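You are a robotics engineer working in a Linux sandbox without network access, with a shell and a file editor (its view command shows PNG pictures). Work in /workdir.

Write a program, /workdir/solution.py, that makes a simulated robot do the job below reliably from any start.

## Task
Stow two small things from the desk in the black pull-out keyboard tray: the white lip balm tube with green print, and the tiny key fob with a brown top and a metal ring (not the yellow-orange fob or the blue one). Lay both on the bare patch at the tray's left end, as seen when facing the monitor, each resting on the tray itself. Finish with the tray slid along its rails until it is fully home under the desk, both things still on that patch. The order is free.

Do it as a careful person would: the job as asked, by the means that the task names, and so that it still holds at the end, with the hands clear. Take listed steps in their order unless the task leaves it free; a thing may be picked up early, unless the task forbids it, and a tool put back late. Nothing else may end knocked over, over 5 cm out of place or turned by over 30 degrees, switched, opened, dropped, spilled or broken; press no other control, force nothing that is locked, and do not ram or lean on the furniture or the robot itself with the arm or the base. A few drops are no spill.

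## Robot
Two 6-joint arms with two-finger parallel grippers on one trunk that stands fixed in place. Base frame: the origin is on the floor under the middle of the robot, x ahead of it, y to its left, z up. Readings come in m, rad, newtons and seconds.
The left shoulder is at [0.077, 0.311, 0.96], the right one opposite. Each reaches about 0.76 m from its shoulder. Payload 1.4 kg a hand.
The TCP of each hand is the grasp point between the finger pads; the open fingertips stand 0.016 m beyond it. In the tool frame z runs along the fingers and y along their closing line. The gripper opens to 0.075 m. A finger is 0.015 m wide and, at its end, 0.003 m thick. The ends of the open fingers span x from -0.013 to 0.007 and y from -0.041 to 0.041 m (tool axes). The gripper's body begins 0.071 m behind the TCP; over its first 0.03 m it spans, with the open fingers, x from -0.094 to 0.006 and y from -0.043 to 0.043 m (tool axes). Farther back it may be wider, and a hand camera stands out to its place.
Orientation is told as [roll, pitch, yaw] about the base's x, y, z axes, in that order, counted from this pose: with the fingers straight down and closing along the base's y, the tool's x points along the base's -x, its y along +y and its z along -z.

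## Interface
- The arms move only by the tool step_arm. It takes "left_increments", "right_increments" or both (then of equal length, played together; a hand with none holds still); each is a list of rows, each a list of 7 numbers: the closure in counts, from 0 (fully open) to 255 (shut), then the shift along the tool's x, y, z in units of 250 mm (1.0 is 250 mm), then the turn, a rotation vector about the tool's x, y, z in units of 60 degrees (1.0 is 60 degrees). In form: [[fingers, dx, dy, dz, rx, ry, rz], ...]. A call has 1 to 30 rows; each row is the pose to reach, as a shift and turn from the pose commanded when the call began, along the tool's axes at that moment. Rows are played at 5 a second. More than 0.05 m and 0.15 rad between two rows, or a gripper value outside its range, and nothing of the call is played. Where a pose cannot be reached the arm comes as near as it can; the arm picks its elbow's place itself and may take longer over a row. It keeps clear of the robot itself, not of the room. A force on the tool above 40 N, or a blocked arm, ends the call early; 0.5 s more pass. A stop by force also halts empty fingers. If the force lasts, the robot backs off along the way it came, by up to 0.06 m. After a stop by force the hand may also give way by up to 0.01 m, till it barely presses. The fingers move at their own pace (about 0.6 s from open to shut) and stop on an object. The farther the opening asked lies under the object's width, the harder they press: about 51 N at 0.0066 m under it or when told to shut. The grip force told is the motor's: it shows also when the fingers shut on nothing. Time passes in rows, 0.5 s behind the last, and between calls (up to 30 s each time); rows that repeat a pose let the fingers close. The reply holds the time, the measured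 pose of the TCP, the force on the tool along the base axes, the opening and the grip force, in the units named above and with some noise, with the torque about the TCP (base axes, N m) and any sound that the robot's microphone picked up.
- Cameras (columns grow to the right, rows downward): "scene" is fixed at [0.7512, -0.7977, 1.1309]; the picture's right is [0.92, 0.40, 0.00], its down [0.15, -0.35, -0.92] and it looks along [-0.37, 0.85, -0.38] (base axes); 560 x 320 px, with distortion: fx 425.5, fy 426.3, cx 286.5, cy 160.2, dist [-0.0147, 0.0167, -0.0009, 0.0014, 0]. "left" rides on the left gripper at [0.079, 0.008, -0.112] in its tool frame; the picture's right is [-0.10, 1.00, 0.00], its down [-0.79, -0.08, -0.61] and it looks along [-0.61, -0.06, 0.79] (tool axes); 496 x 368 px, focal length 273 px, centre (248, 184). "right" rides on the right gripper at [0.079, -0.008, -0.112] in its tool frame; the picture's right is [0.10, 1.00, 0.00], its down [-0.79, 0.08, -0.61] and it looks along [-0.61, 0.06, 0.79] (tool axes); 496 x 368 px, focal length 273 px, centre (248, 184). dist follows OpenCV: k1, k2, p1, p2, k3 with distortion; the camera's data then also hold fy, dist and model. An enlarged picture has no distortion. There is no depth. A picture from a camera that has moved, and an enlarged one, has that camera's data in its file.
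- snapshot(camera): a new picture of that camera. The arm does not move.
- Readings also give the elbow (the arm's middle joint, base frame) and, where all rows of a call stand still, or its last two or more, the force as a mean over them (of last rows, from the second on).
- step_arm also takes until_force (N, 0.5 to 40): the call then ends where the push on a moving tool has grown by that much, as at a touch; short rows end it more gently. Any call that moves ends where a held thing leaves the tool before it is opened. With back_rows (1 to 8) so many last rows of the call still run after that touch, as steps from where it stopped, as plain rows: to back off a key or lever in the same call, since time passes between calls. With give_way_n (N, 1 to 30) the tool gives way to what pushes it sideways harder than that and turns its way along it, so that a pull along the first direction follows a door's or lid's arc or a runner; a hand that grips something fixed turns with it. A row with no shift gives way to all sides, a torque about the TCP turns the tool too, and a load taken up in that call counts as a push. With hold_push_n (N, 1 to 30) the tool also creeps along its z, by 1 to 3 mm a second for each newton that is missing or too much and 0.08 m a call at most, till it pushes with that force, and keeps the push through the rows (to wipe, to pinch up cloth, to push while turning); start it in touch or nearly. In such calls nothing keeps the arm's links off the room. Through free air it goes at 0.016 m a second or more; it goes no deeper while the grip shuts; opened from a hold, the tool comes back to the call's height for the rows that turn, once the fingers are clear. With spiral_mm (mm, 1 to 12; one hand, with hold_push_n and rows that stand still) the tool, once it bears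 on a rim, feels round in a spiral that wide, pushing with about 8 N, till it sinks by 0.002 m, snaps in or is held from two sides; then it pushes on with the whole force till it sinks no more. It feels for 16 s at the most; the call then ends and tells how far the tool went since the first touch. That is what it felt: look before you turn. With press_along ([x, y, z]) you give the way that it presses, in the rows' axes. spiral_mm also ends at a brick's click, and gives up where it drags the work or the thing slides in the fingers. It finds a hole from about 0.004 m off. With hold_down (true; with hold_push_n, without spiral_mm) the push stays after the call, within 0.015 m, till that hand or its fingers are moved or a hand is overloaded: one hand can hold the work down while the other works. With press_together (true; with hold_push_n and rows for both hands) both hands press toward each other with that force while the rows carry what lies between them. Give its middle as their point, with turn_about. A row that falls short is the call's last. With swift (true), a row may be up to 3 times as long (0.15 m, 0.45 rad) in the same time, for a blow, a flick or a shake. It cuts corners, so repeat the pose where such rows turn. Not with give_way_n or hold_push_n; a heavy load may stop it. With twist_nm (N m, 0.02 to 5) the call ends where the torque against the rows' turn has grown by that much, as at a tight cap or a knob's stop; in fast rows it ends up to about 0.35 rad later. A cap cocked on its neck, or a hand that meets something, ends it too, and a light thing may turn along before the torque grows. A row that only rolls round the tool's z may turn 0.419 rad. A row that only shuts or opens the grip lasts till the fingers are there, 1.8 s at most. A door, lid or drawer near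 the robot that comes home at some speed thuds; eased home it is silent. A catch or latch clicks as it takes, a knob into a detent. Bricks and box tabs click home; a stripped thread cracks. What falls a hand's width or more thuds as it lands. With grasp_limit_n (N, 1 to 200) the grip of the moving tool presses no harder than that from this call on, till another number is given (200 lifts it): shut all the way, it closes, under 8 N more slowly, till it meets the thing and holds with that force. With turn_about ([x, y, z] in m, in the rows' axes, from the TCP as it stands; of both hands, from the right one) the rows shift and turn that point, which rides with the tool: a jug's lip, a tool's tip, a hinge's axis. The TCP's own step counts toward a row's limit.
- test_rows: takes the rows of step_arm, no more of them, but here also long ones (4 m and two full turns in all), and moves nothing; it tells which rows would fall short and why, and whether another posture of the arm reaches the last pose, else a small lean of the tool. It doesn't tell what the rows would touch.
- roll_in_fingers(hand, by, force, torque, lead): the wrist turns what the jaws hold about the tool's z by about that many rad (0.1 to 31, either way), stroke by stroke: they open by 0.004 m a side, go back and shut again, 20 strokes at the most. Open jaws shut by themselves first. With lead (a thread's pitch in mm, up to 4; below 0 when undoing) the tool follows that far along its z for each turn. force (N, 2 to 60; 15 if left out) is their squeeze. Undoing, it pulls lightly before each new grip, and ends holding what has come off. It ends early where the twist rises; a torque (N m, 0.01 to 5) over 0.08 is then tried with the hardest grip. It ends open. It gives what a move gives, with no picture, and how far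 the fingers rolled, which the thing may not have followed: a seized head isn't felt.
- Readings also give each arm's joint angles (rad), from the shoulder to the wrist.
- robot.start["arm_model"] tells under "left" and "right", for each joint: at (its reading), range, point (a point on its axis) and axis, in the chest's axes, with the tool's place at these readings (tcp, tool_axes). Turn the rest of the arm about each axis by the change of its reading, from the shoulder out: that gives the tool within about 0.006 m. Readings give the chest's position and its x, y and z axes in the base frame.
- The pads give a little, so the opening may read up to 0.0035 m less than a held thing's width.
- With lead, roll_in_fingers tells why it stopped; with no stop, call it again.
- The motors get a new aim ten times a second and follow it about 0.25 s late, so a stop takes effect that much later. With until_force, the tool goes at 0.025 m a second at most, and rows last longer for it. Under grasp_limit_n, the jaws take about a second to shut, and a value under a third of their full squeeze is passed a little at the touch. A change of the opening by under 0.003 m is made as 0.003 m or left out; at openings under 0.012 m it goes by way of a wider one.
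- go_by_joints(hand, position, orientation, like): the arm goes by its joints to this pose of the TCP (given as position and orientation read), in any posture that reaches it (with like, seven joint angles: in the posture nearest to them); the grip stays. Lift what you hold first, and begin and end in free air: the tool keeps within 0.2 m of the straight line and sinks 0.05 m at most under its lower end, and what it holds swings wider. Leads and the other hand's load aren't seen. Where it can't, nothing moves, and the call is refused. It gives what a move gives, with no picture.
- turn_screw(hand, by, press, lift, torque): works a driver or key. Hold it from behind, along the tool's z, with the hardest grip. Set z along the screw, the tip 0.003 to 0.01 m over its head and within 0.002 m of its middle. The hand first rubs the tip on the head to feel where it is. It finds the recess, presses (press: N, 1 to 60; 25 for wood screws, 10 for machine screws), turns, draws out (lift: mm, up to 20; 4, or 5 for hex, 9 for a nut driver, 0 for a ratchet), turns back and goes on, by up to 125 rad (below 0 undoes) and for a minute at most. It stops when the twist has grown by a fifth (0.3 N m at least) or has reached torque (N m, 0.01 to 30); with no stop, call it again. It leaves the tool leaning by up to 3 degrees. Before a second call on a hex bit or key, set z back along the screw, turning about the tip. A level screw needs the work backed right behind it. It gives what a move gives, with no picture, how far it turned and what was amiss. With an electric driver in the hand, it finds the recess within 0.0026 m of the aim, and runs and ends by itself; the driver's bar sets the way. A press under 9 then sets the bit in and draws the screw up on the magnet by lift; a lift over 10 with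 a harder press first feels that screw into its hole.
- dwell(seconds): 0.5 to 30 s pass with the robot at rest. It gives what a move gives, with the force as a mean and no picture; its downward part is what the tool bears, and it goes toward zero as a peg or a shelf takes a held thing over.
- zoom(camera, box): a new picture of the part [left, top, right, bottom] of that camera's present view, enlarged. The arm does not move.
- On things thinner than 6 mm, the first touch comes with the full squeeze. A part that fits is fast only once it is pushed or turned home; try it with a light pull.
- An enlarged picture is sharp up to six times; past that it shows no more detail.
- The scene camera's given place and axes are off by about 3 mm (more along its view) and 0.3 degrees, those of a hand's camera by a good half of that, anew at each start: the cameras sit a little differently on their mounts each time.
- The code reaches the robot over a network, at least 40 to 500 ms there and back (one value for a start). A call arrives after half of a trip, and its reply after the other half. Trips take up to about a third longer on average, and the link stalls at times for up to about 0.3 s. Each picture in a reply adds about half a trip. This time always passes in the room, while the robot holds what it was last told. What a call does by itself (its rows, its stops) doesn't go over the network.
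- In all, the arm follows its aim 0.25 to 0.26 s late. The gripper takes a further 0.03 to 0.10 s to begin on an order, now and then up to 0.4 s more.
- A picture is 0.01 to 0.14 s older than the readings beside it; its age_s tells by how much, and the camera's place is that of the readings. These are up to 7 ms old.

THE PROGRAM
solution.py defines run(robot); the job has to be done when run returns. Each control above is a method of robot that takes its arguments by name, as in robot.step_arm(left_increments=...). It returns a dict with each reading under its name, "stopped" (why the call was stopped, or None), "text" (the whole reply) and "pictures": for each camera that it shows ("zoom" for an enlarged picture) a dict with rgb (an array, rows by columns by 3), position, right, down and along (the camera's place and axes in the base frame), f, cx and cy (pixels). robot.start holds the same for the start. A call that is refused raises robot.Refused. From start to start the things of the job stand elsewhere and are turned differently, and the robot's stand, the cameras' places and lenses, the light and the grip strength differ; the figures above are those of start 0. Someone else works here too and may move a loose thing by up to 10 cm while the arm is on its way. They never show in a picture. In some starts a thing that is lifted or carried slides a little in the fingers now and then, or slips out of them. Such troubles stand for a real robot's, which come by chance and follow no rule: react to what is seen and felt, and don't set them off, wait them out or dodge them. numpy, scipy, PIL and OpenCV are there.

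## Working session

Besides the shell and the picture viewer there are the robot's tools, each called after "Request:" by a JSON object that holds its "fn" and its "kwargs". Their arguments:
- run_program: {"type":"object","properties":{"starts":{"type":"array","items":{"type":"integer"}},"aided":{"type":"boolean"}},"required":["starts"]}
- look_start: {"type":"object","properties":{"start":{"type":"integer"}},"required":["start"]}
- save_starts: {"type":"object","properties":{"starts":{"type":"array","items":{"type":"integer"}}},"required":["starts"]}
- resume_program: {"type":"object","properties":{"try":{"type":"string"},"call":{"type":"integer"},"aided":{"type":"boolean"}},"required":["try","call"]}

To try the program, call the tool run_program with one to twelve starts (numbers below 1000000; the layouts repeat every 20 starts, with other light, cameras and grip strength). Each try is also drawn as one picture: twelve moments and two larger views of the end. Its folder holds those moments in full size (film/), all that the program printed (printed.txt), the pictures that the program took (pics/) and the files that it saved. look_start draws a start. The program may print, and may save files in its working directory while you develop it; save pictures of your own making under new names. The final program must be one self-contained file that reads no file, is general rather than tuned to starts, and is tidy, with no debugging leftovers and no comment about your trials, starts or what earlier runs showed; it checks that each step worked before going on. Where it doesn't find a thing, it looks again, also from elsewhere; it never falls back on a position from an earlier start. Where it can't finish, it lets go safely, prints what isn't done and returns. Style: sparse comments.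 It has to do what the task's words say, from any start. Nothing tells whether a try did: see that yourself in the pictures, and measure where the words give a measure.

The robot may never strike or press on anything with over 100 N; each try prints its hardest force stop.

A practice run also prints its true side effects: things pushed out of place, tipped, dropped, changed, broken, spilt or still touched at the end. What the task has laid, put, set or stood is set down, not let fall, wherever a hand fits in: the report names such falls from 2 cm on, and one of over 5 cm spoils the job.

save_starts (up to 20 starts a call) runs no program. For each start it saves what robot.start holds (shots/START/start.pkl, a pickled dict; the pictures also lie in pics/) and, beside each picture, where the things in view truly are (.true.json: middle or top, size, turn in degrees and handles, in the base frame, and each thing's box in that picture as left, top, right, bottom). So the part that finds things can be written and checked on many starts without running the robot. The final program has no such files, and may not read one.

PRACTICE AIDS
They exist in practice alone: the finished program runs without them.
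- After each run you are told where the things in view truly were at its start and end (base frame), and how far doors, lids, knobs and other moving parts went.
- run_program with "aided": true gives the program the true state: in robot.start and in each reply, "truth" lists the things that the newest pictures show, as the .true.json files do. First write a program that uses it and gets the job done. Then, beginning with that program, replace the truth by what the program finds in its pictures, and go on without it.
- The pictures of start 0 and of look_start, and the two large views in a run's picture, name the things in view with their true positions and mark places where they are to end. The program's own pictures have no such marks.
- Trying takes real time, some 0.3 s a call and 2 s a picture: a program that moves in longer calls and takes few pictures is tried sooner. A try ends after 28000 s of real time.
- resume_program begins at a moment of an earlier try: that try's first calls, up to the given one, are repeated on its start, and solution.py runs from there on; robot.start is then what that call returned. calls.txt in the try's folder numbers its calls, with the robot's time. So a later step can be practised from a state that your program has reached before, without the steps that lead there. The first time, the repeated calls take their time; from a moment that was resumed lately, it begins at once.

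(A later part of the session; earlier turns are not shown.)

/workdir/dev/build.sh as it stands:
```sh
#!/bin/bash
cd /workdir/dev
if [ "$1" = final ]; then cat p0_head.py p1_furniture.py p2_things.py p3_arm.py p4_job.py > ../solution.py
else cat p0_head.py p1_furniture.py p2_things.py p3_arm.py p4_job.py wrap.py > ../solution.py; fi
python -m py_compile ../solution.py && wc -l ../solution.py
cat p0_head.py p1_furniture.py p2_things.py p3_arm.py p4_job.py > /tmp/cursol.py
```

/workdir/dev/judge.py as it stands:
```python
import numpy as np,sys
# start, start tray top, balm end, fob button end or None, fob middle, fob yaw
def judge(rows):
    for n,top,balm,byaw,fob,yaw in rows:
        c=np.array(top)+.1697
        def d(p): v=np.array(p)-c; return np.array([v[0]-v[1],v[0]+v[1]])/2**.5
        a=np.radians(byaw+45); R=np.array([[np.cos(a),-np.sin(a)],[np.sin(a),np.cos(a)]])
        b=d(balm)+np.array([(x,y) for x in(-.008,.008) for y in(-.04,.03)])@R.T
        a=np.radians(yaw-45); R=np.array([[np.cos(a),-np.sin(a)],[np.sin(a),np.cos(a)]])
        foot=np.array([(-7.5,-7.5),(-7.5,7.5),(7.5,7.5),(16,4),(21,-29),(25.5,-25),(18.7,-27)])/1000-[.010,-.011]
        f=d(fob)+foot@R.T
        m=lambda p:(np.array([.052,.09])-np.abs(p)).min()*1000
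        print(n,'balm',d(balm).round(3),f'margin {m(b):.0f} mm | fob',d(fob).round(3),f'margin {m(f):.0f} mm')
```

Request:
{"fn": "run_program", "kwargs": {"starts": [5011,6010,6064,6027,6024], "aided": true}}

```text
start 5011: the program ran to its end; ended at 236 s after 150 calls; force stops 0; side effects: none; picture: runs/053_start5011/film.png
truly, at the start (base frame, m): lip balm middle [0.432, 0.205, 0.715], turned -45.0 degrees; keyboard tray top [0.451, -0.013, 0.568], turned -45.0 degrees; brown key fob middle [0.414, 0.402, 0.712], turned -111.0 degrees; keyboard tray middle [0.678, -0.178, 0.558], slid to 0.24 (shut 0.0, open 0.24); lip balm cap middle [0.413, 0.186, 0.715], turned -45.0 degrees; brown key fob's button middle [0.419, 0.387, 0.72], slid to -0.0 (shut 0.0, open 0.004); white remote's on button middle [0.573, 0.283, 0.723], slid to -0.0 (shut 0.0, open 0.001); left ctrl key middle [0.461, -0.111, 0.593], slid to -0.0 (shut 0.0, open 0.004); left shift key middle [0.482, -0.104, 0.594], slid to -0.0 (shut 0.0, open 0.004); microphone boom swivel middle [0.479, 0.547, 0.977], turned to -0.0 degrees (shut 0.0, open 60.0); system key middle [0.478, -0.128, 0.593], slid to -0.0 (shut 0.0, open 0.004); white remote's cooler button middle [0.588, 0.269, 0.723], slid to -0.0 (shut 0.0, open 0.001); caps lock key middle [0.492, -0.088, 0.595], slid to -0.0 (shut 0.0, open 0.004); Tab key middle [0.504, -0.073, 0.597], slid to -0.0 (shut 0.0, open 0.004); white remote's warmer button middle [0.593, 0.286, 0.723], slid to -0.0 (shut 0.0, open 0.001); tick key middle [0.514, -0.056, 0.598], slid to -0.0 (shut 0.0, open 0.004)
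truly, at the end (base frame, m): lip balm middle [0.588, 0.154, 0.576], turned -48.0 degrees; brown key fob middle [0.608, 0.118, 0.573], turned -173.0 degrees; keyboard tray middle [0.848, -0.008, 0.558], slid to -0.0 (shut 0.0, open 0.24); left ctrl key middle [0.631, 0.059, 0.593], slid to -0.0 (shut 0.0, open 0.004); system key middle [0.648, 0.042, 0.593], slid to -0.0 (shut 0.0, open 0.004); left Alt key middle [0.664, 0.025, 0.593], slid to -0.0 (shut 0.0, open 0.004); left clamp knob middle [0.477, 0.127, 0.637], turned to 0.0 degrees (shut 0.0, open 90.0); brown key fob's button middle [0.598, 0.107, 0.581], slid to -0.0 (shut 0.0, open 0.004); left shift key middle [0.651, 0.065, 0.594], slid to -0.0 (shut 0.0, open 0.004); Z key middle [0.673, 0.043, 0.594], slid to -0.0 (shut 0.0, open 0.004); X key middle [0.686, 0.03, 0.594], slid to -0.0 (shut 0.0, open 0.004); lip balm cap middle [0.568, 0.136, 0.576], turned -48.0 degrees; space key middle [0.715, -0.026, 0.593], slid to -0.0 (shut 0.0, open 0.004); C key middle [0.7, 0.016, 0.594], slid to -0.0 (shut 0.0, open 0.004); V key middle [0.713, 0.003, 0.594], slid to -0.0 (shut 0.0, open 0.004); caps lock key middle [0.661, 0.082, 0.595], slid to -0.0 (shut 0.0, open 0.004)
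truly, parts that move: keyboard tray slides from 0 (shut) to 240 (open) mm: 240 at the start, -0 to 240 on the way, -0 at the end; brown key fob's button slides from 0 (shut) to 4 (open) mm: -0 at the start, -0 to -0 on the way, -0 at the end; white remote's on button slides from 0 (shut) to 1 (open) mm: -0 at the start, -0 to -0 on the way, -0 at the end; left ctrl key slides from 0 (shut) to 4 (open) mm: -0 at the start, -0 to -0 on the way, -0 at the end; left shift key slides from 0 (shut) to 4 (open) mm: -0 at the start, -0 to -0 on the way, -0 at the end; microphone boom swivel turns from 0 (shut) to 60 (open) degrees: -0 at the start, -0 to -0 on the way, -0 at the end; system key slides from 0 (shut) to 4 (open) mm: -0 at the start, -0 to -0 on the way, -0 at the end; white remote's cooler button slides from 0 (shut) to 1 (open) mm: -0 at the start, -0 to -0 on the way, -0 at the end
fault None
Done: the key fob and the lip balm lie on the patch, and the tray is home.
true origin in final frame [-0.0045  0.0078  0.568 ]

start 6010: the program ran to its end; ended at 313 s after 229 calls; force stops 1, the hardest at 40 N; side effects: none; picture: runs/053_start6010/film.png
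truly, at the start (base frame, m): lip balm middle [0.396, 0.17, 0.715], turned -45.0 degrees; keyboard tray top [0.416, -0.048, 0.568], turned -45.0 degrees; brown key fob middle [0.436, 0.284, 0.712], turned 82.0 degrees; keyboard tray middle [0.643, -0.213, 0.558], slid to 0.24 (shut 0.0, open 0.24); lip balm cap middle [0.378, 0.15, 0.715], turned -45.0 degrees; brown key fob's button middle [0.428, 0.297, 0.72], slid to -0.0 (shut 0.0, open 0.004); microphone boom swivel middle [0.443, 0.512, 0.977], turned to -0.0 degrees (shut 0.0, open 60.0); white remote's on button middle [0.538, 0.248, 0.723], slid to -0.0 (shut 0.0, open 0.001); microphone boom middle [0.471, 0.528, 1.003], turned to -0.0 degrees (shut 0.0, open 35.0); white remote control middle [0.588, 0.232, 0.715], turned 72.0 degrees; left clamp knob middle [0.442, 0.091, 0.637], turned to 0.0 degrees (shut 0.0, open 90.0); microphone stand middle [0.465, 0.527, 0.834], turned -45.0 degrees; left speaker grille middle [0.662, 0.394, 0.849], turned -44.0 degrees; left ctrl key middle [0.426, -0.146, 0.593], slid to -0.0 (shut 0.0, open 0.004); left shift key middle [0.446, -0.14, 0.594], slid to -0.0 (shut 0.0, open 0.004); caps lock key middle [0.457, -0.123, 0.595], slid to -0.0 (shut 0.0, open 0.004)
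truly, at the end (base frame, m): lip balm middle [0.547, 0.12, 0.576], turned -45.0 degrees; brown key fob middle [0.563, 0.076, 0.573], turned 45.0 degrees; keyboard tray middle [0.813, -0.043, 0.558], slid to -0.0 (shut 0.0, open 0.24); left Alt key middle [0.629, -0.01, 0.593], slid to -0.0 (shut 0.0, open 0.004); space key middle [0.679, -0.061, 0.593], slid to -0.0 (shut 0.0, open 0.004); system key middle [0.612, 0.007, 0.593], slid to -0.0 (shut 0.0, open 0.004); left ctrl key middle [0.596, 0.023, 0.593], slid to -0.0 (shut 0.0, open 0.004); C key middle [0.664, -0.019, 0.594], slid to -0.0 (shut 0.0, open 0.004); X key middle [0.651, -0.005, 0.594], slid to -0.0 (shut 0.0, open 0.004); V key middle [0.678, -0.032, 0.594], slid to -0.0 (shut 0.0, open 0.004); Z key middle [0.638, 0.008, 0.594], slid to -0.0 (shut 0.0, open 0.004); B key middle [0.691, -0.046, 0.594], slid to -0.0 (shut 0.0, open 0.004); N key middle [0.704, -0.059, 0.594], slid to -0.0 (shut 0.0, open 0.004); right Alt key middle [0.729, -0.112, 0.593], slid to -0.0 (shut 0.0, open 0.004); left shift key middle [0.616, 0.03, 0.594], slid to -0.0 (shut 0.0, open 0.004); M key middle [0.718, -0.073, 0.594], slid to -0.0 (shut 0.0, open 0.004)
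truly, parts that move: keyboard tray slides from 0 (shut) to 240 (open) mm: 240 at the start, -0 to 240 on the way, -0 at the end; brown key fob's button slides from 0 (shut) to 4 (open) mm: -0 at the start, -0 to -0 on the way, -0 at the end; microphone boom swivel turns from 0 (shut) to 60 (open) degrees: -0 at the start, -0 to -0 on the way, -0 at the end; white remote's on button slides from 0 (shut) to 1 (open) mm: -0 at the start, -0 to -0 on the way, -0 at the end; microphone boom turns from 0 (shut) to 35 (open) degrees: -0 at the start, -0 to -0 on the way, -0 at the end; left clamp knob turns from 0 (shut) to 90 (open) degrees: 0 at the start, 0 to 0 on the way, 0 at the end; left ctrl key slides from 0 (shut) to 4 (open) mm: -0 at the start, -0 to -0 on the way, -0 at the end; left shift key slides from 0 (shut) to 4 (open) mm: -0 at the start, -0 to -0 on the way, -0 at the end
fault None
[118 t150.9] undisturbed() -> False
   !! 227 ['stopped in row 6 (right hand): the force on the tool passed its limit at 40 N (the readings are fr
Done: the key fob and the lip balm lie on the patch, and the tray is home.
true origin in final frame [ 0.0096 -0.008   0.568 ]

start 6064: the program ran to its end; ended at 251 s after 162 calls; force stops 0; side effects: none; picture: runs/053_start6064/film.png
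truly, at the start (base frame, m): lip balm middle [0.396, 0.099, 0.715], turned -45.0 degrees; keyboard tray top [0.416, -0.118, 0.568], turned -45.0 degrees; brown key fob middle [0.41, 0.245, 0.712], turned -58.0 degrees; keyboard tray middle [0.643, -0.284, 0.558], slid to 0.24 (shut 0.0, open 0.24); lip balm cap middle [0.378, 0.08, 0.715], turned -45.0 degrees; brown key fob's button middle [0.425, 0.24, 0.72], slid to -0.0 (shut 0.0, open 0.004); white remote's on button middle [0.538, 0.178, 0.723], slid to -0.0 (shut 0.0, open 0.001); white remote's warmer button middle [0.558, 0.18, 0.723], slid to -0.0 (shut 0.0, open 0.001); microphone boom swivel middle [0.443, 0.441, 0.977], turned to -0.0 degrees (shut 0.0, open 60.0); left clamp knob middle [0.442, 0.021, 0.637], turned to 0.0 degrees (shut 0.0, open 90.0); white remote control middle [0.588, 0.161, 0.715], turned 72.0 degrees; microphone boom middle [0.471, 0.457, 1.003], turned to -0.0 degrees (shut 0.0, open 35.0); left speaker grille middle [0.662, 0.324, 0.849], turned -44.0 degrees; left ctrl key middle [0.426, -0.217, 0.593], slid to -0.0 (shut 0.0, open 0.004); microphone stand middle [0.465, 0.456, 0.834], turned -45.0 degrees; caps lock key middle [0.457, -0.194, 0.595], slid to -0.0 (shut 0.0, open 0.004)
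truly, at the end (base frame, m): lip balm middle [0.542, 0.05, 0.576], turned -50.0 degrees; brown key fob middle [0.566, 0.014, 0.573], turned -163.0 degrees; keyboard tray middle [0.813, -0.114, 0.558], slid to 0.0 (shut 0.0, open 0.24); space key middle [0.679, -0.132, 0.593], slid to -0.0 (shut 0.0, open 0.004); left Alt key middle [0.629, -0.081, 0.593], slid to -0.0 (shut 0.0, open 0.004); system key middle [0.612, -0.064, 0.593], slid to -0.0 (shut 0.0, open 0.004); left ctrl key middle [0.596, -0.047, 0.593], slid to -0.0 (shut 0.0, open 0.004); right Alt key middle [0.729, -0.182, 0.593], slid to -0.0 (shut 0.0, open 0.004); Z key middle [0.638, -0.063, 0.594], slid to -0.0 (shut 0.0, open 0.004); Fn key middle [0.746, -0.199, 0.593], slid to -0.0 (shut 0.0, open 0.004); left shift key middle [0.616, -0.041, 0.594], slid to -0.0 (shut 0.0, open 0.004); menu key middle [0.763, -0.216, 0.593], slid to -0.0 (shut 0.0, open 0.004); D key middle [0.671, -0.07, 0.595], slid to -0.0 (shut 0.0, open 0.004); S key middle [0.658, -0.056, 0.595], slid to -0.0 (shut 0.0, open 0.004); A key middle [0.644, -0.043, 0.595], slid to -0.0 (shut 0.0, open 0.004); brown key fob's button middle [0.558, 0.0, 0.581], slid to -0.0 (shut 0.0, open 0.004)
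truly, parts that move: keyboard tray slides from 0 (shut) to 240 (open) mm: 240 at the start, -0 to 240 on the way, 0 at the end; brown key fob's button slides from 0 (shut) to 4 (open) mm: -0 at the start, -0 to -0 on the way, -0 at the end; white remote's on button slides from 0 (shut) to 1 (open) mm: -0 at the start, -0 to -0 on the way, -0 at the end; white remote's warmer button slides from 0 (shut) to 1 (open) mm: -0 at the start, -0 to -0 on the way, -0 at the end; microphone boom swivel turns from 0 (shut) to 60 (open) degrees: -0 at the start, -0 to -0 on the way, -0 at the end; left clamp knob turns from 0 (shut) to 90 (open) degrees: 0 at the start, 0 to 0 on the way, 0 at the end; microphone boom turns from 0 (shut) to 35 (open) degrees: -0 at the start, -0 to -0 on the way, -0 at the end; left ctrl key slides from 0 (shut) to 4 (open) mm: -0 at the start, -0 to -0 on the way, -0 at the end
fault None
Done: the key fob and the lip balm lie on the patch, and the tray is home.
true origin in final frame [ 0.003  -0.0003  0.568 ]

start 6027: the program ran to its end; ended at 363 s after 258 calls; force stops 1, the hardest at 40 N; side effects: none; picture: runs/053_start6027/film.png
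truly, at the start (base frame, m): lip balm middle [0.467, 0.169, 0.715], turned -45.0 degrees; keyboard tray top [0.487, -0.048, 0.568], turned -45.0 degrees; brown key fob middle [0.5, 0.315, 0.712], turned -57.0 degrees; keyboard tray middle [0.714, -0.213, 0.558], slid to 0.24 (shut 0.0, open 0.24); microphone boom wing knob middle [0.494, 0.532, 0.979], turned to 0.0 degrees (shut 0.0, open 90.0); microphone boom swivel middle [0.514, 0.512, 0.977], turned to -0.0 degrees (shut 0.0, open 60.0); microphone boom middle [0.542, 0.527, 1.003], turned to -0.0 degrees (shut 0.0, open 35.0); microphone stand middle [0.536, 0.527, 0.834], turned -45.0 degrees; lip balm cap middle [0.448, 0.15, 0.715], turned -45.0 degrees; microphone lead loop middle [0.626, 0.671, 0.995]
truly, at the end (base frame, m): lip balm middle [0.612, 0.121, 0.576], turned -47.0 degrees; brown key fob middle [0.639, 0.098, 0.573], turned -145.0 degrees; keyboard tray middle [0.883, -0.044, 0.558], slid to -0.0 (shut 0.0, open 0.24); left clamp knob middle [0.513, 0.091, 0.637], turned to 0.0 degrees (shut 0.0, open 90.0); lip balm cap middle [0.593, 0.102, 0.576], turned -47.0 degrees; left ctrl key middle [0.666, 0.023, 0.593], slid to -0.0 (shut 0.0, open 0.004); brown key fob's button middle [0.636, 0.083, 0.581], slid to -0.0 (shut 0.0, open 0.004); system key middle [0.683, 0.006, 0.593], slid to -0.0 (shut 0.0, open 0.004); left Alt key middle [0.7, -0.011, 0.593], slid to -0.0 (shut 0.0, open 0.004); left shift key middle [0.687, 0.03, 0.594], slid to -0.0 (shut 0.0, open 0.004); Z key middle [0.708, 0.008, 0.594], slid to -0.0 (shut 0.0, open 0.004); caps lock key middle [0.697, 0.047, 0.595], slid to -0.0 (shut 0.0, open 0.004); X key middle [0.722, -0.006, 0.594], slid to -0.0 (shut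 0.0, open 0.004); A key middle [0.715, 0.028, 0.595], slid to -0.0 (shut 0.0, open 0.004); C key middle [0.735, -0.019, 0.594], slid to -0.0 (shut 0.0, open 0.004); Tab key middle [0.709, 0.062, 0.597], slid to -0.0 (shut 0.0, open 0.004)
truly, parts that move: keyboard tray slides from 0 (shut) to 240 (open) mm: 240 at the start, -0 to 240 on the way, -0 at the end; microphone boom wing knob turns from 0 (shut) to 90 (open) degrees: 0 at the start, 0 to 0 on the way, 0 at the end; microphone boom swivel turns from 0 (shut) to 60 (open) degrees: -0 at the start, -0 to -0 on the way, -0 at the end; microphone boom turns from 0 (shut) to 35 (open) degrees: -0 at the start, -0 to -0 on the way, -0 at the end; left ctrl key slides from 0 (shut) to 4 (open) mm: -0 at the start, -0 to -0 on the way, -0 at the end; left shift key slides from 0 (shut) to 4 (open) mm: -0 at the start, -0 to -0 on the way, -0 at the end; caps lock key slides from 0 (shut) to 4 (open) mm: -0 at the start, -0 to -0 on the way, -0 at the end; system key slides from 0 (shut) to 4 (open) mm: -0 at the start, -0 to -0 on the way, -0 at the end
fault None
[143 t192.4] undisturbed() -> False
   !! 256 ['stopped in row 6 (right hand): the force on the tool passed its limit at 40 N (the readings are fr
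Done: the key fob and the lip balm lie on the patch, and the tray is home.
true origin in final frame [0.0084 0.0023 0.568 ]

start 6024: the program ran to its end; ended at 230 s after 161 calls; force stops 0; side effects: none; picture: runs/053_start6024/film.png
truly, at the start (base frame, m): lip balm middle [0.396, 0.099, 0.715], turned -45.0 degrees; keyboard tray top [0.416, -0.119, 0.568], turned -45.0 degrees; brown key fob middle [0.411, 0.245, 0.712], turned -58.0 degrees; keyboard tray middle [0.643, -0.284, 0.558], slid to 0.24 (shut 0.0, open 0.24); lip balm cap middle [0.378, 0.079, 0.715], turned -45.0 degrees; brown key fob's button middle [0.426, 0.24, 0.72], slid to -0.0 (shut 0.0, open 0.004); white remote's on button middle [0.538, 0.177, 0.723], slid to -0.0 (shut 0.0, open 0.001); white remote's cooler button middle [0.552, 0.163, 0.723], slid to -0.0 (shut 0.0, open 0.001); white remote's warmer button middle [0.558, 0.18, 0.723], slid to -0.0 (shut 0.0, open 0.001); left clamp knob middle [0.442, 0.021, 0.637], turned to 0.0 degrees (shut 0.0, open 90.0); white remote control middle [0.588, 0.161, 0.715], turned 72.0 degrees; left ctrl key middle [0.426, -0.217, 0.593], slid to -0.0 (shut 0.0, open 0.004); left shift key middle [0.446, -0.211, 0.594], slid to -0.0 (shut 0.0, open 0.004); caps lock key middle [0.456, -0.194, 0.595], slid to -0.0 (shut 0.0, open 0.004); Tab key middle [0.468, -0.179, 0.597], slid to -0.0 (shut 0.0, open 0.004); system key middle [0.443, -0.234, 0.593], slid to -0.0 (shut 0.0, open 0.004)
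truly, at the end (base frame, m): lip balm middle [0.546, 0.056, 0.576], turned -50.0 degrees; keyboard tray top [0.586, 0.051, 0.568], turned -45.0 degrees; brown key fob middle [0.573, 0.027, 0.573], turned -146.0 degrees; keyboard tray middle [0.813, -0.114, 0.558], slid to -0.0 (shut 0.0, open 0.24); left Alt key middle [0.629, -0.081, 0.593], slid to -0.0 (shut 0.0, open 0.004); space key middle [0.679, -0.132, 0.593], slid to -0.0 (shut 0.0, open 0.004); system key middle [0.612, -0.064, 0.593], slid to -0.0 (shut 0.0, open 0.004); left ctrl key middle [0.596, -0.048, 0.593], slid to -0.0 (shut 0.0, open 0.004); X key middle [0.651, -0.076, 0.594], slid to -0.0 (shut 0.0, open 0.004); B key middle [0.691, -0.117, 0.594], slid to -0.0 (shut 0.0, open 0.004); Z key middle [0.638, -0.063, 0.594], slid to -0.0 (shut 0.0, open 0.004); right Alt key middle [0.729, -0.183, 0.593], slid to -0.0 (shut 0.0, open 0.004); N key middle [0.704, -0.13, 0.594], slid to -0.0 (shut 0.0, open 0.004); left shift key middle [0.616, -0.041, 0.594], slid to -0.0 (shut 0.0, open 0.004); M key middle [0.718, -0.144, 0.594], slid to -0.0 (shut 0.0, open 0.004); Fn key middle [0.746, -0.2, 0.593], slid to -0.0 (shut 0.0, open 0.004)
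truly, parts that move: keyboard tray slides from 0 (shut) to 240 (open) mm: 240 at the start, -0 to 240 on the way, -0 at the end; brown key fob's button slides from 0 (shut) to 4 (open) mm: -0 at the start, -0 to -0 on the way, -0 at the end; white remote's on button slides from 0 (shut) to 1 (open) mm: -0 at the start, -0 to -0 on the way, -0 at the end; white remote's cooler button slides from 0 (shut) to 1 (open) mm: -0 at the start, -0 to -0 on the way, -0 at the end; white remote's warmer button slides from 0 (shut) to 1 (open) mm: -0 at the start, -0 to -0 on the way, -0 at the end; left clamp knob turns from 0 (shut) to 90 (open) degrees: 0 at the start, 0 to 0 on the way, 0 at the end; left ctrl key slides from 0 (shut) to 4 (open) mm: -0 at the start, -0 to -0 on the way, -0 at the end; left shift key slides from 0 (shut) to 4 (open) mm: -0 at the start, -0 to -0 on the way, -0 at the end
fault None
Done: the key fob and the lip balm lie on the patch, and the tray is home.
true origin in final frame [ 0.0059 -0.0031  0.568 ]
```

```bash
cd /workdir; for s in 6010 6027; do echo "== $s"; grep -E "find_desk|locate_tray|check\(|undisturbed|let_go" runs/053_start$s/trace.txt | cut -c1-210; done; grep -E "find_desk|locate_tray" runs/053_start{5011,6064}/trace.txt; cd dev; PYTHONPATH=.:.. python3 -c "
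from judge import judge
judge([
(5011,(0.451,-0.013),(0.588,0.154),-48,(0.608,0.118),-173),
(6010,(0.416,-0.048),(0.547,0.12),-45,(0.563,0.076),45),
(6064,(0.416,-0.118),(0.542,0.05),-50,(0.566,0.014),-163),
(6027,(0.487,-0.048),(0.612,0.121),-47,(0.639,0.098),-145),
(6024,(0.416,-0.119),(0.546,0.056),-50,(0.573,0.027),-146),
])"; cd ..; dev/build.sh final; awk 'length>120' solution.py | wc -l; cp solution.py dev/final_v6.py; diff dev/final_v5.py solution.py; python3 -m pyflakes solution.py 2>&1 | head
```

```text
== 6010
find_desk 560 [ 0.402  -0.0755  0.    ] -45.5 2.0834619998931885
[5 t12.2] locate_tray() -> [-0.0194  0.0373]
[50 t62.9] let_go() -> None |fob [-0.2132  0.2389  0.712 ] yaw 37 tilt 3 |balm [-0.0163 -0.0428  0.576 ] yaw 90 tilt 90
[51 t62.9] check(lip balm) -> None |fob [-0.2132  0.2389  0.712 ] yaw 37 tilt 3 |balm [-0.0163 -0.0428  0.576 ] yaw 90 tilt 90
[94 t116.6] let_go() -> None |fob [ 0.0149 -0.0455  0.581 ] yaw 0 tilt 3 |balm [-0.0163 -0.0428  0.576 ] yaw 90 tilt 90
[95 t116.6] check(key fob) -> None |fob [ 0.0149 -0.0455  0.581 ] yaw 0 tilt 3 |balm [-0.0163 -0.0428  0.576 ] yaw 90 tilt 90
[118 t150.9] undisturbed() -> False |fob [ 0.0315 -0.0856  0.573 ] yaw -11 tilt 3
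[165 t212.7] let_go() -> None |fob [ 0.017  -0.0448  0.581 ] yaw 0 tilt 3 |balm [-0.0163 -0.0428  0.576 ] yaw 90 tilt 90
[166 t212.7] check(key fob) -> None |fob [ 0.017  -0.0448  0.581 ] yaw 0 tilt 3 |balm [-0.0163 -0.0428  0.576 ] yaw 90 tilt 90
[190 t243.1] undisturbed() -> True |fob [ 0.027 -0.056  0.573] yaw 0 tilt 3
== 6027
find_desk 560 [ 0.4744 -0.0195  0.    ] -45.25 2.5449020862579346
[6 t16.7] locate_tray() -> [ 0.0208 -0.0134] cpu1.6
[51 t67.9] let_go() -> None |fob [-0.2403  0.2671  0.712 ] yaw -102 tilt 3 |balm [-0.0219 -0.0367  0.576 ] yaw 90 tilt 90
[52 t67.9] check(lip balm) -> None |fob [-0.2403  0.2671  0.712 ] yaw -102 tilt 3 |balm [-0.0219 -0.0367  0.576 ] yaw 90 tilt 90
[109 t143.2] let_go() -> None |fob [ 0.0192 -0.0408  0.581 ] yaw 160 tilt 3 |balm [-0.0219 -0.0367  0.576 ] yaw 90 tilt 90
[115 t153.3] check(key fob) -> None |fob [ 0.0192 -0.0408  0.581 ] yaw 160 tilt 3 |balm [-0.0219 -0.0367  0.576 ] yaw 90 tilt 90
[143 t192.4] undisturbed() -> False |fob [ 0.037  -0.0825  0.581 ] yaw 178 tilt 3 |balm [-0.0219 -0.0367  0.576 ] yaw 90 tilt 90
[186 t254.8] let_go() -> None |fob [ 0.0213 -0.0401  0.581 ] yaw 170 tilt 3 |balm [-0.0219 -0.0367  0.576 ] yaw 90 tilt 90
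[187 t254.8] check(key fob) -> None |fob [ 0.0213 -0.0401  0.581 ] yaw 170 tilt 3 |balm [-0.0219 -0.0367  0.576 ] yaw 90 tilt 90
[216 t287.8] undisturbed() -> True |fob [ 0.0213 -0.0401  0.581 ] yaw 170 tilt 3 |balm [-0.0219 -0.0367  0.576 ] yaw 90 tilt 90
runs/053_start5011/trace.txt:find_desk 560 [ 0.4418 -0.0115  0.    ] -45.00000000000001 1.7208449840545654
runs/053_start5011/trace.txt:find_desk 496 [0.4595 0.0059 0.    ] -49.00000000000001 1.756029486656189
runs/053_start5011/trace.txt:[3 t11.2] locate_tray() -> [ 0.0121 -0.0024]
runs/053_start6064/trace.txt:find_desk 560 [ 0.3894 -0.0711  0.    ] -46.0 2.4083762168884277
runs/053_start6064/trace.txt:[5 t11.2] locate_tray() -> [ 0.0492 -0.0131]
5011 balm [-0.021 -0.025] margin 21 mm | fob [ 0.018 -0.036] margin 22 mm
6010 balm [-0.026 -0.029] margin 18 mm | fob [ 0.016 -0.048] margin 20 mm
6064 balm [-0.03  -0.032] margin 11 mm | fob [ 0.013 -0.041] margin 25 mm
6027 balm [-0.031 -0.032] margin 11 mm | fob [ 0.004 -0.029] margin 31 mm
6024 balm [-0.032 -0.024] margin 9 mm | fob [ 0.008 -0.026] margin 28 mm
1218 ../solution.py
0
8a9
> from itertools import permutations
72a74,77
>     def resembles(self, other):
>         angle = np.linalg.norm(rotvec(self.axes.T @ other.axes))
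>         return np.linalg.norm(self.origin - other.origin) < 0.07 and angle < np.radians(10)
> 
163,164c168,169
< def find_desk(picture):
<     """The desk's frame, from its front edge and the tray's clamp on it, or None."""
---
> def find_desk(picture, hidden):
>     """The desk's frame, from its front edge and the tray's clamp on it, and the score of that fit."""
173a179
>         measure = np.where(hidden, np.float32(0.5), measure)
180c186
<     return BASE.shifted(x, y, angle) if score > 1.95 else None
---
>     return BASE.shifted(x, y, angle), score
442a449,452
> # The corners of an open finger and of the gripper's body.
> FINGER = np.array([(x, y, 0.018) for x in (-0.013, 0.009) for y in (0.034, 0.044)]
>                   + [(x, y, -0.071) for x in (-0.094, 0.012) for y in (0.034, 0.056)])
> PALM = np.column_stack(combinations([-0.094, 0.012], [-0.056, 0.056], [-0.101, -0.066]))
718a729,736
>     def silhouette(self):
>         """The pixels that the open hand covers in its own camera."""
>         covered = np.zeros(self.camera.rgb.shape[:2], np.uint8)
>         for corners in (FINGER, FINGER * [1, -1, 1], PALM):
>             outline = np.clip(self.camera.pixels(corners - PINCH), -2e4, 2e4).astype(np.int32)
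>             cv2.fillConvexPoly(covered, cv2.convexHull(outline), 1)
>         return covered > 0
> 
791,794c809,813
<         camera = self.locate_desk()
<         self.locate_tray()
<         if camera != "scene":  # a hand's camera is too far off to place the tray from afar
<             self.right.frame = self.left.frame
---
>         self.left.frame = self.right.frame = self.locate_desk()
>         self.withdraw_right()
>         offset = self.locate_tray()
>         share = ramp(np.linalg.norm(offset), 0.02, 0.045)  # a small offset may be the left arm's own
>         self.right.frame = self.right.frame.shifted(*share * offset)
833c852,854
<         """Returns the camera that found it."""
---
>         """Its frame: a clear fit in the fixed camera, or else one that a second camera bears out."""
>         hidden = {"scene": False, "right": self.right.silhouette(), "left": self.left.silhouette()}
> 
835,838c856,859
<             yield "scene", self.robot.start["pictures"]["scene"]
<             for name, arm in (("scene", self.right), ("left", self.left), ("right", self.right)):
<                 arm.shift(0.04 * UP)
<                 yield name, self.robot.snapshot(camera=name)["pictures"][name]
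---
>             yield from ((camera, self.robot.start["pictures"][camera]) for camera in hidden)
>             for camera in 2 * list(hidden):
>                 (self.left if camera == "left" else self.right).shift(0.03 * UP)
>                 yield camera, self.robot.snapshot(camera=camera)["pictures"][camera]
839a861
>         frames = dict.fromkeys(hidden)
841,845c863,870
<             frame = find_desk(picture)
<             if frame:
<                 self.left.frame = self.right.frame = frame
<                 self.withdraw_right()
<                 return camera
---
>             frame, score = find_desk(picture, hidden[camera])
>             if camera == "scene" and score > 1.95:
>                 return frame
>             if score > 1.1:
>                 frames[camera] = frame
>             for first, second in permutations(filter(None, frames.values()), 2):
>                 if first.resembles(second):
>                     return first
865c890
<         """Tie the left arm's frame to the tray as its own camera sees it."""
---
>         """Tie the left arm's frame to the tray as its own camera sees it. Returns how far that moved the frame."""
874c899
<                     return
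---
>                     return total
python3.13: No module named pyflakes
```

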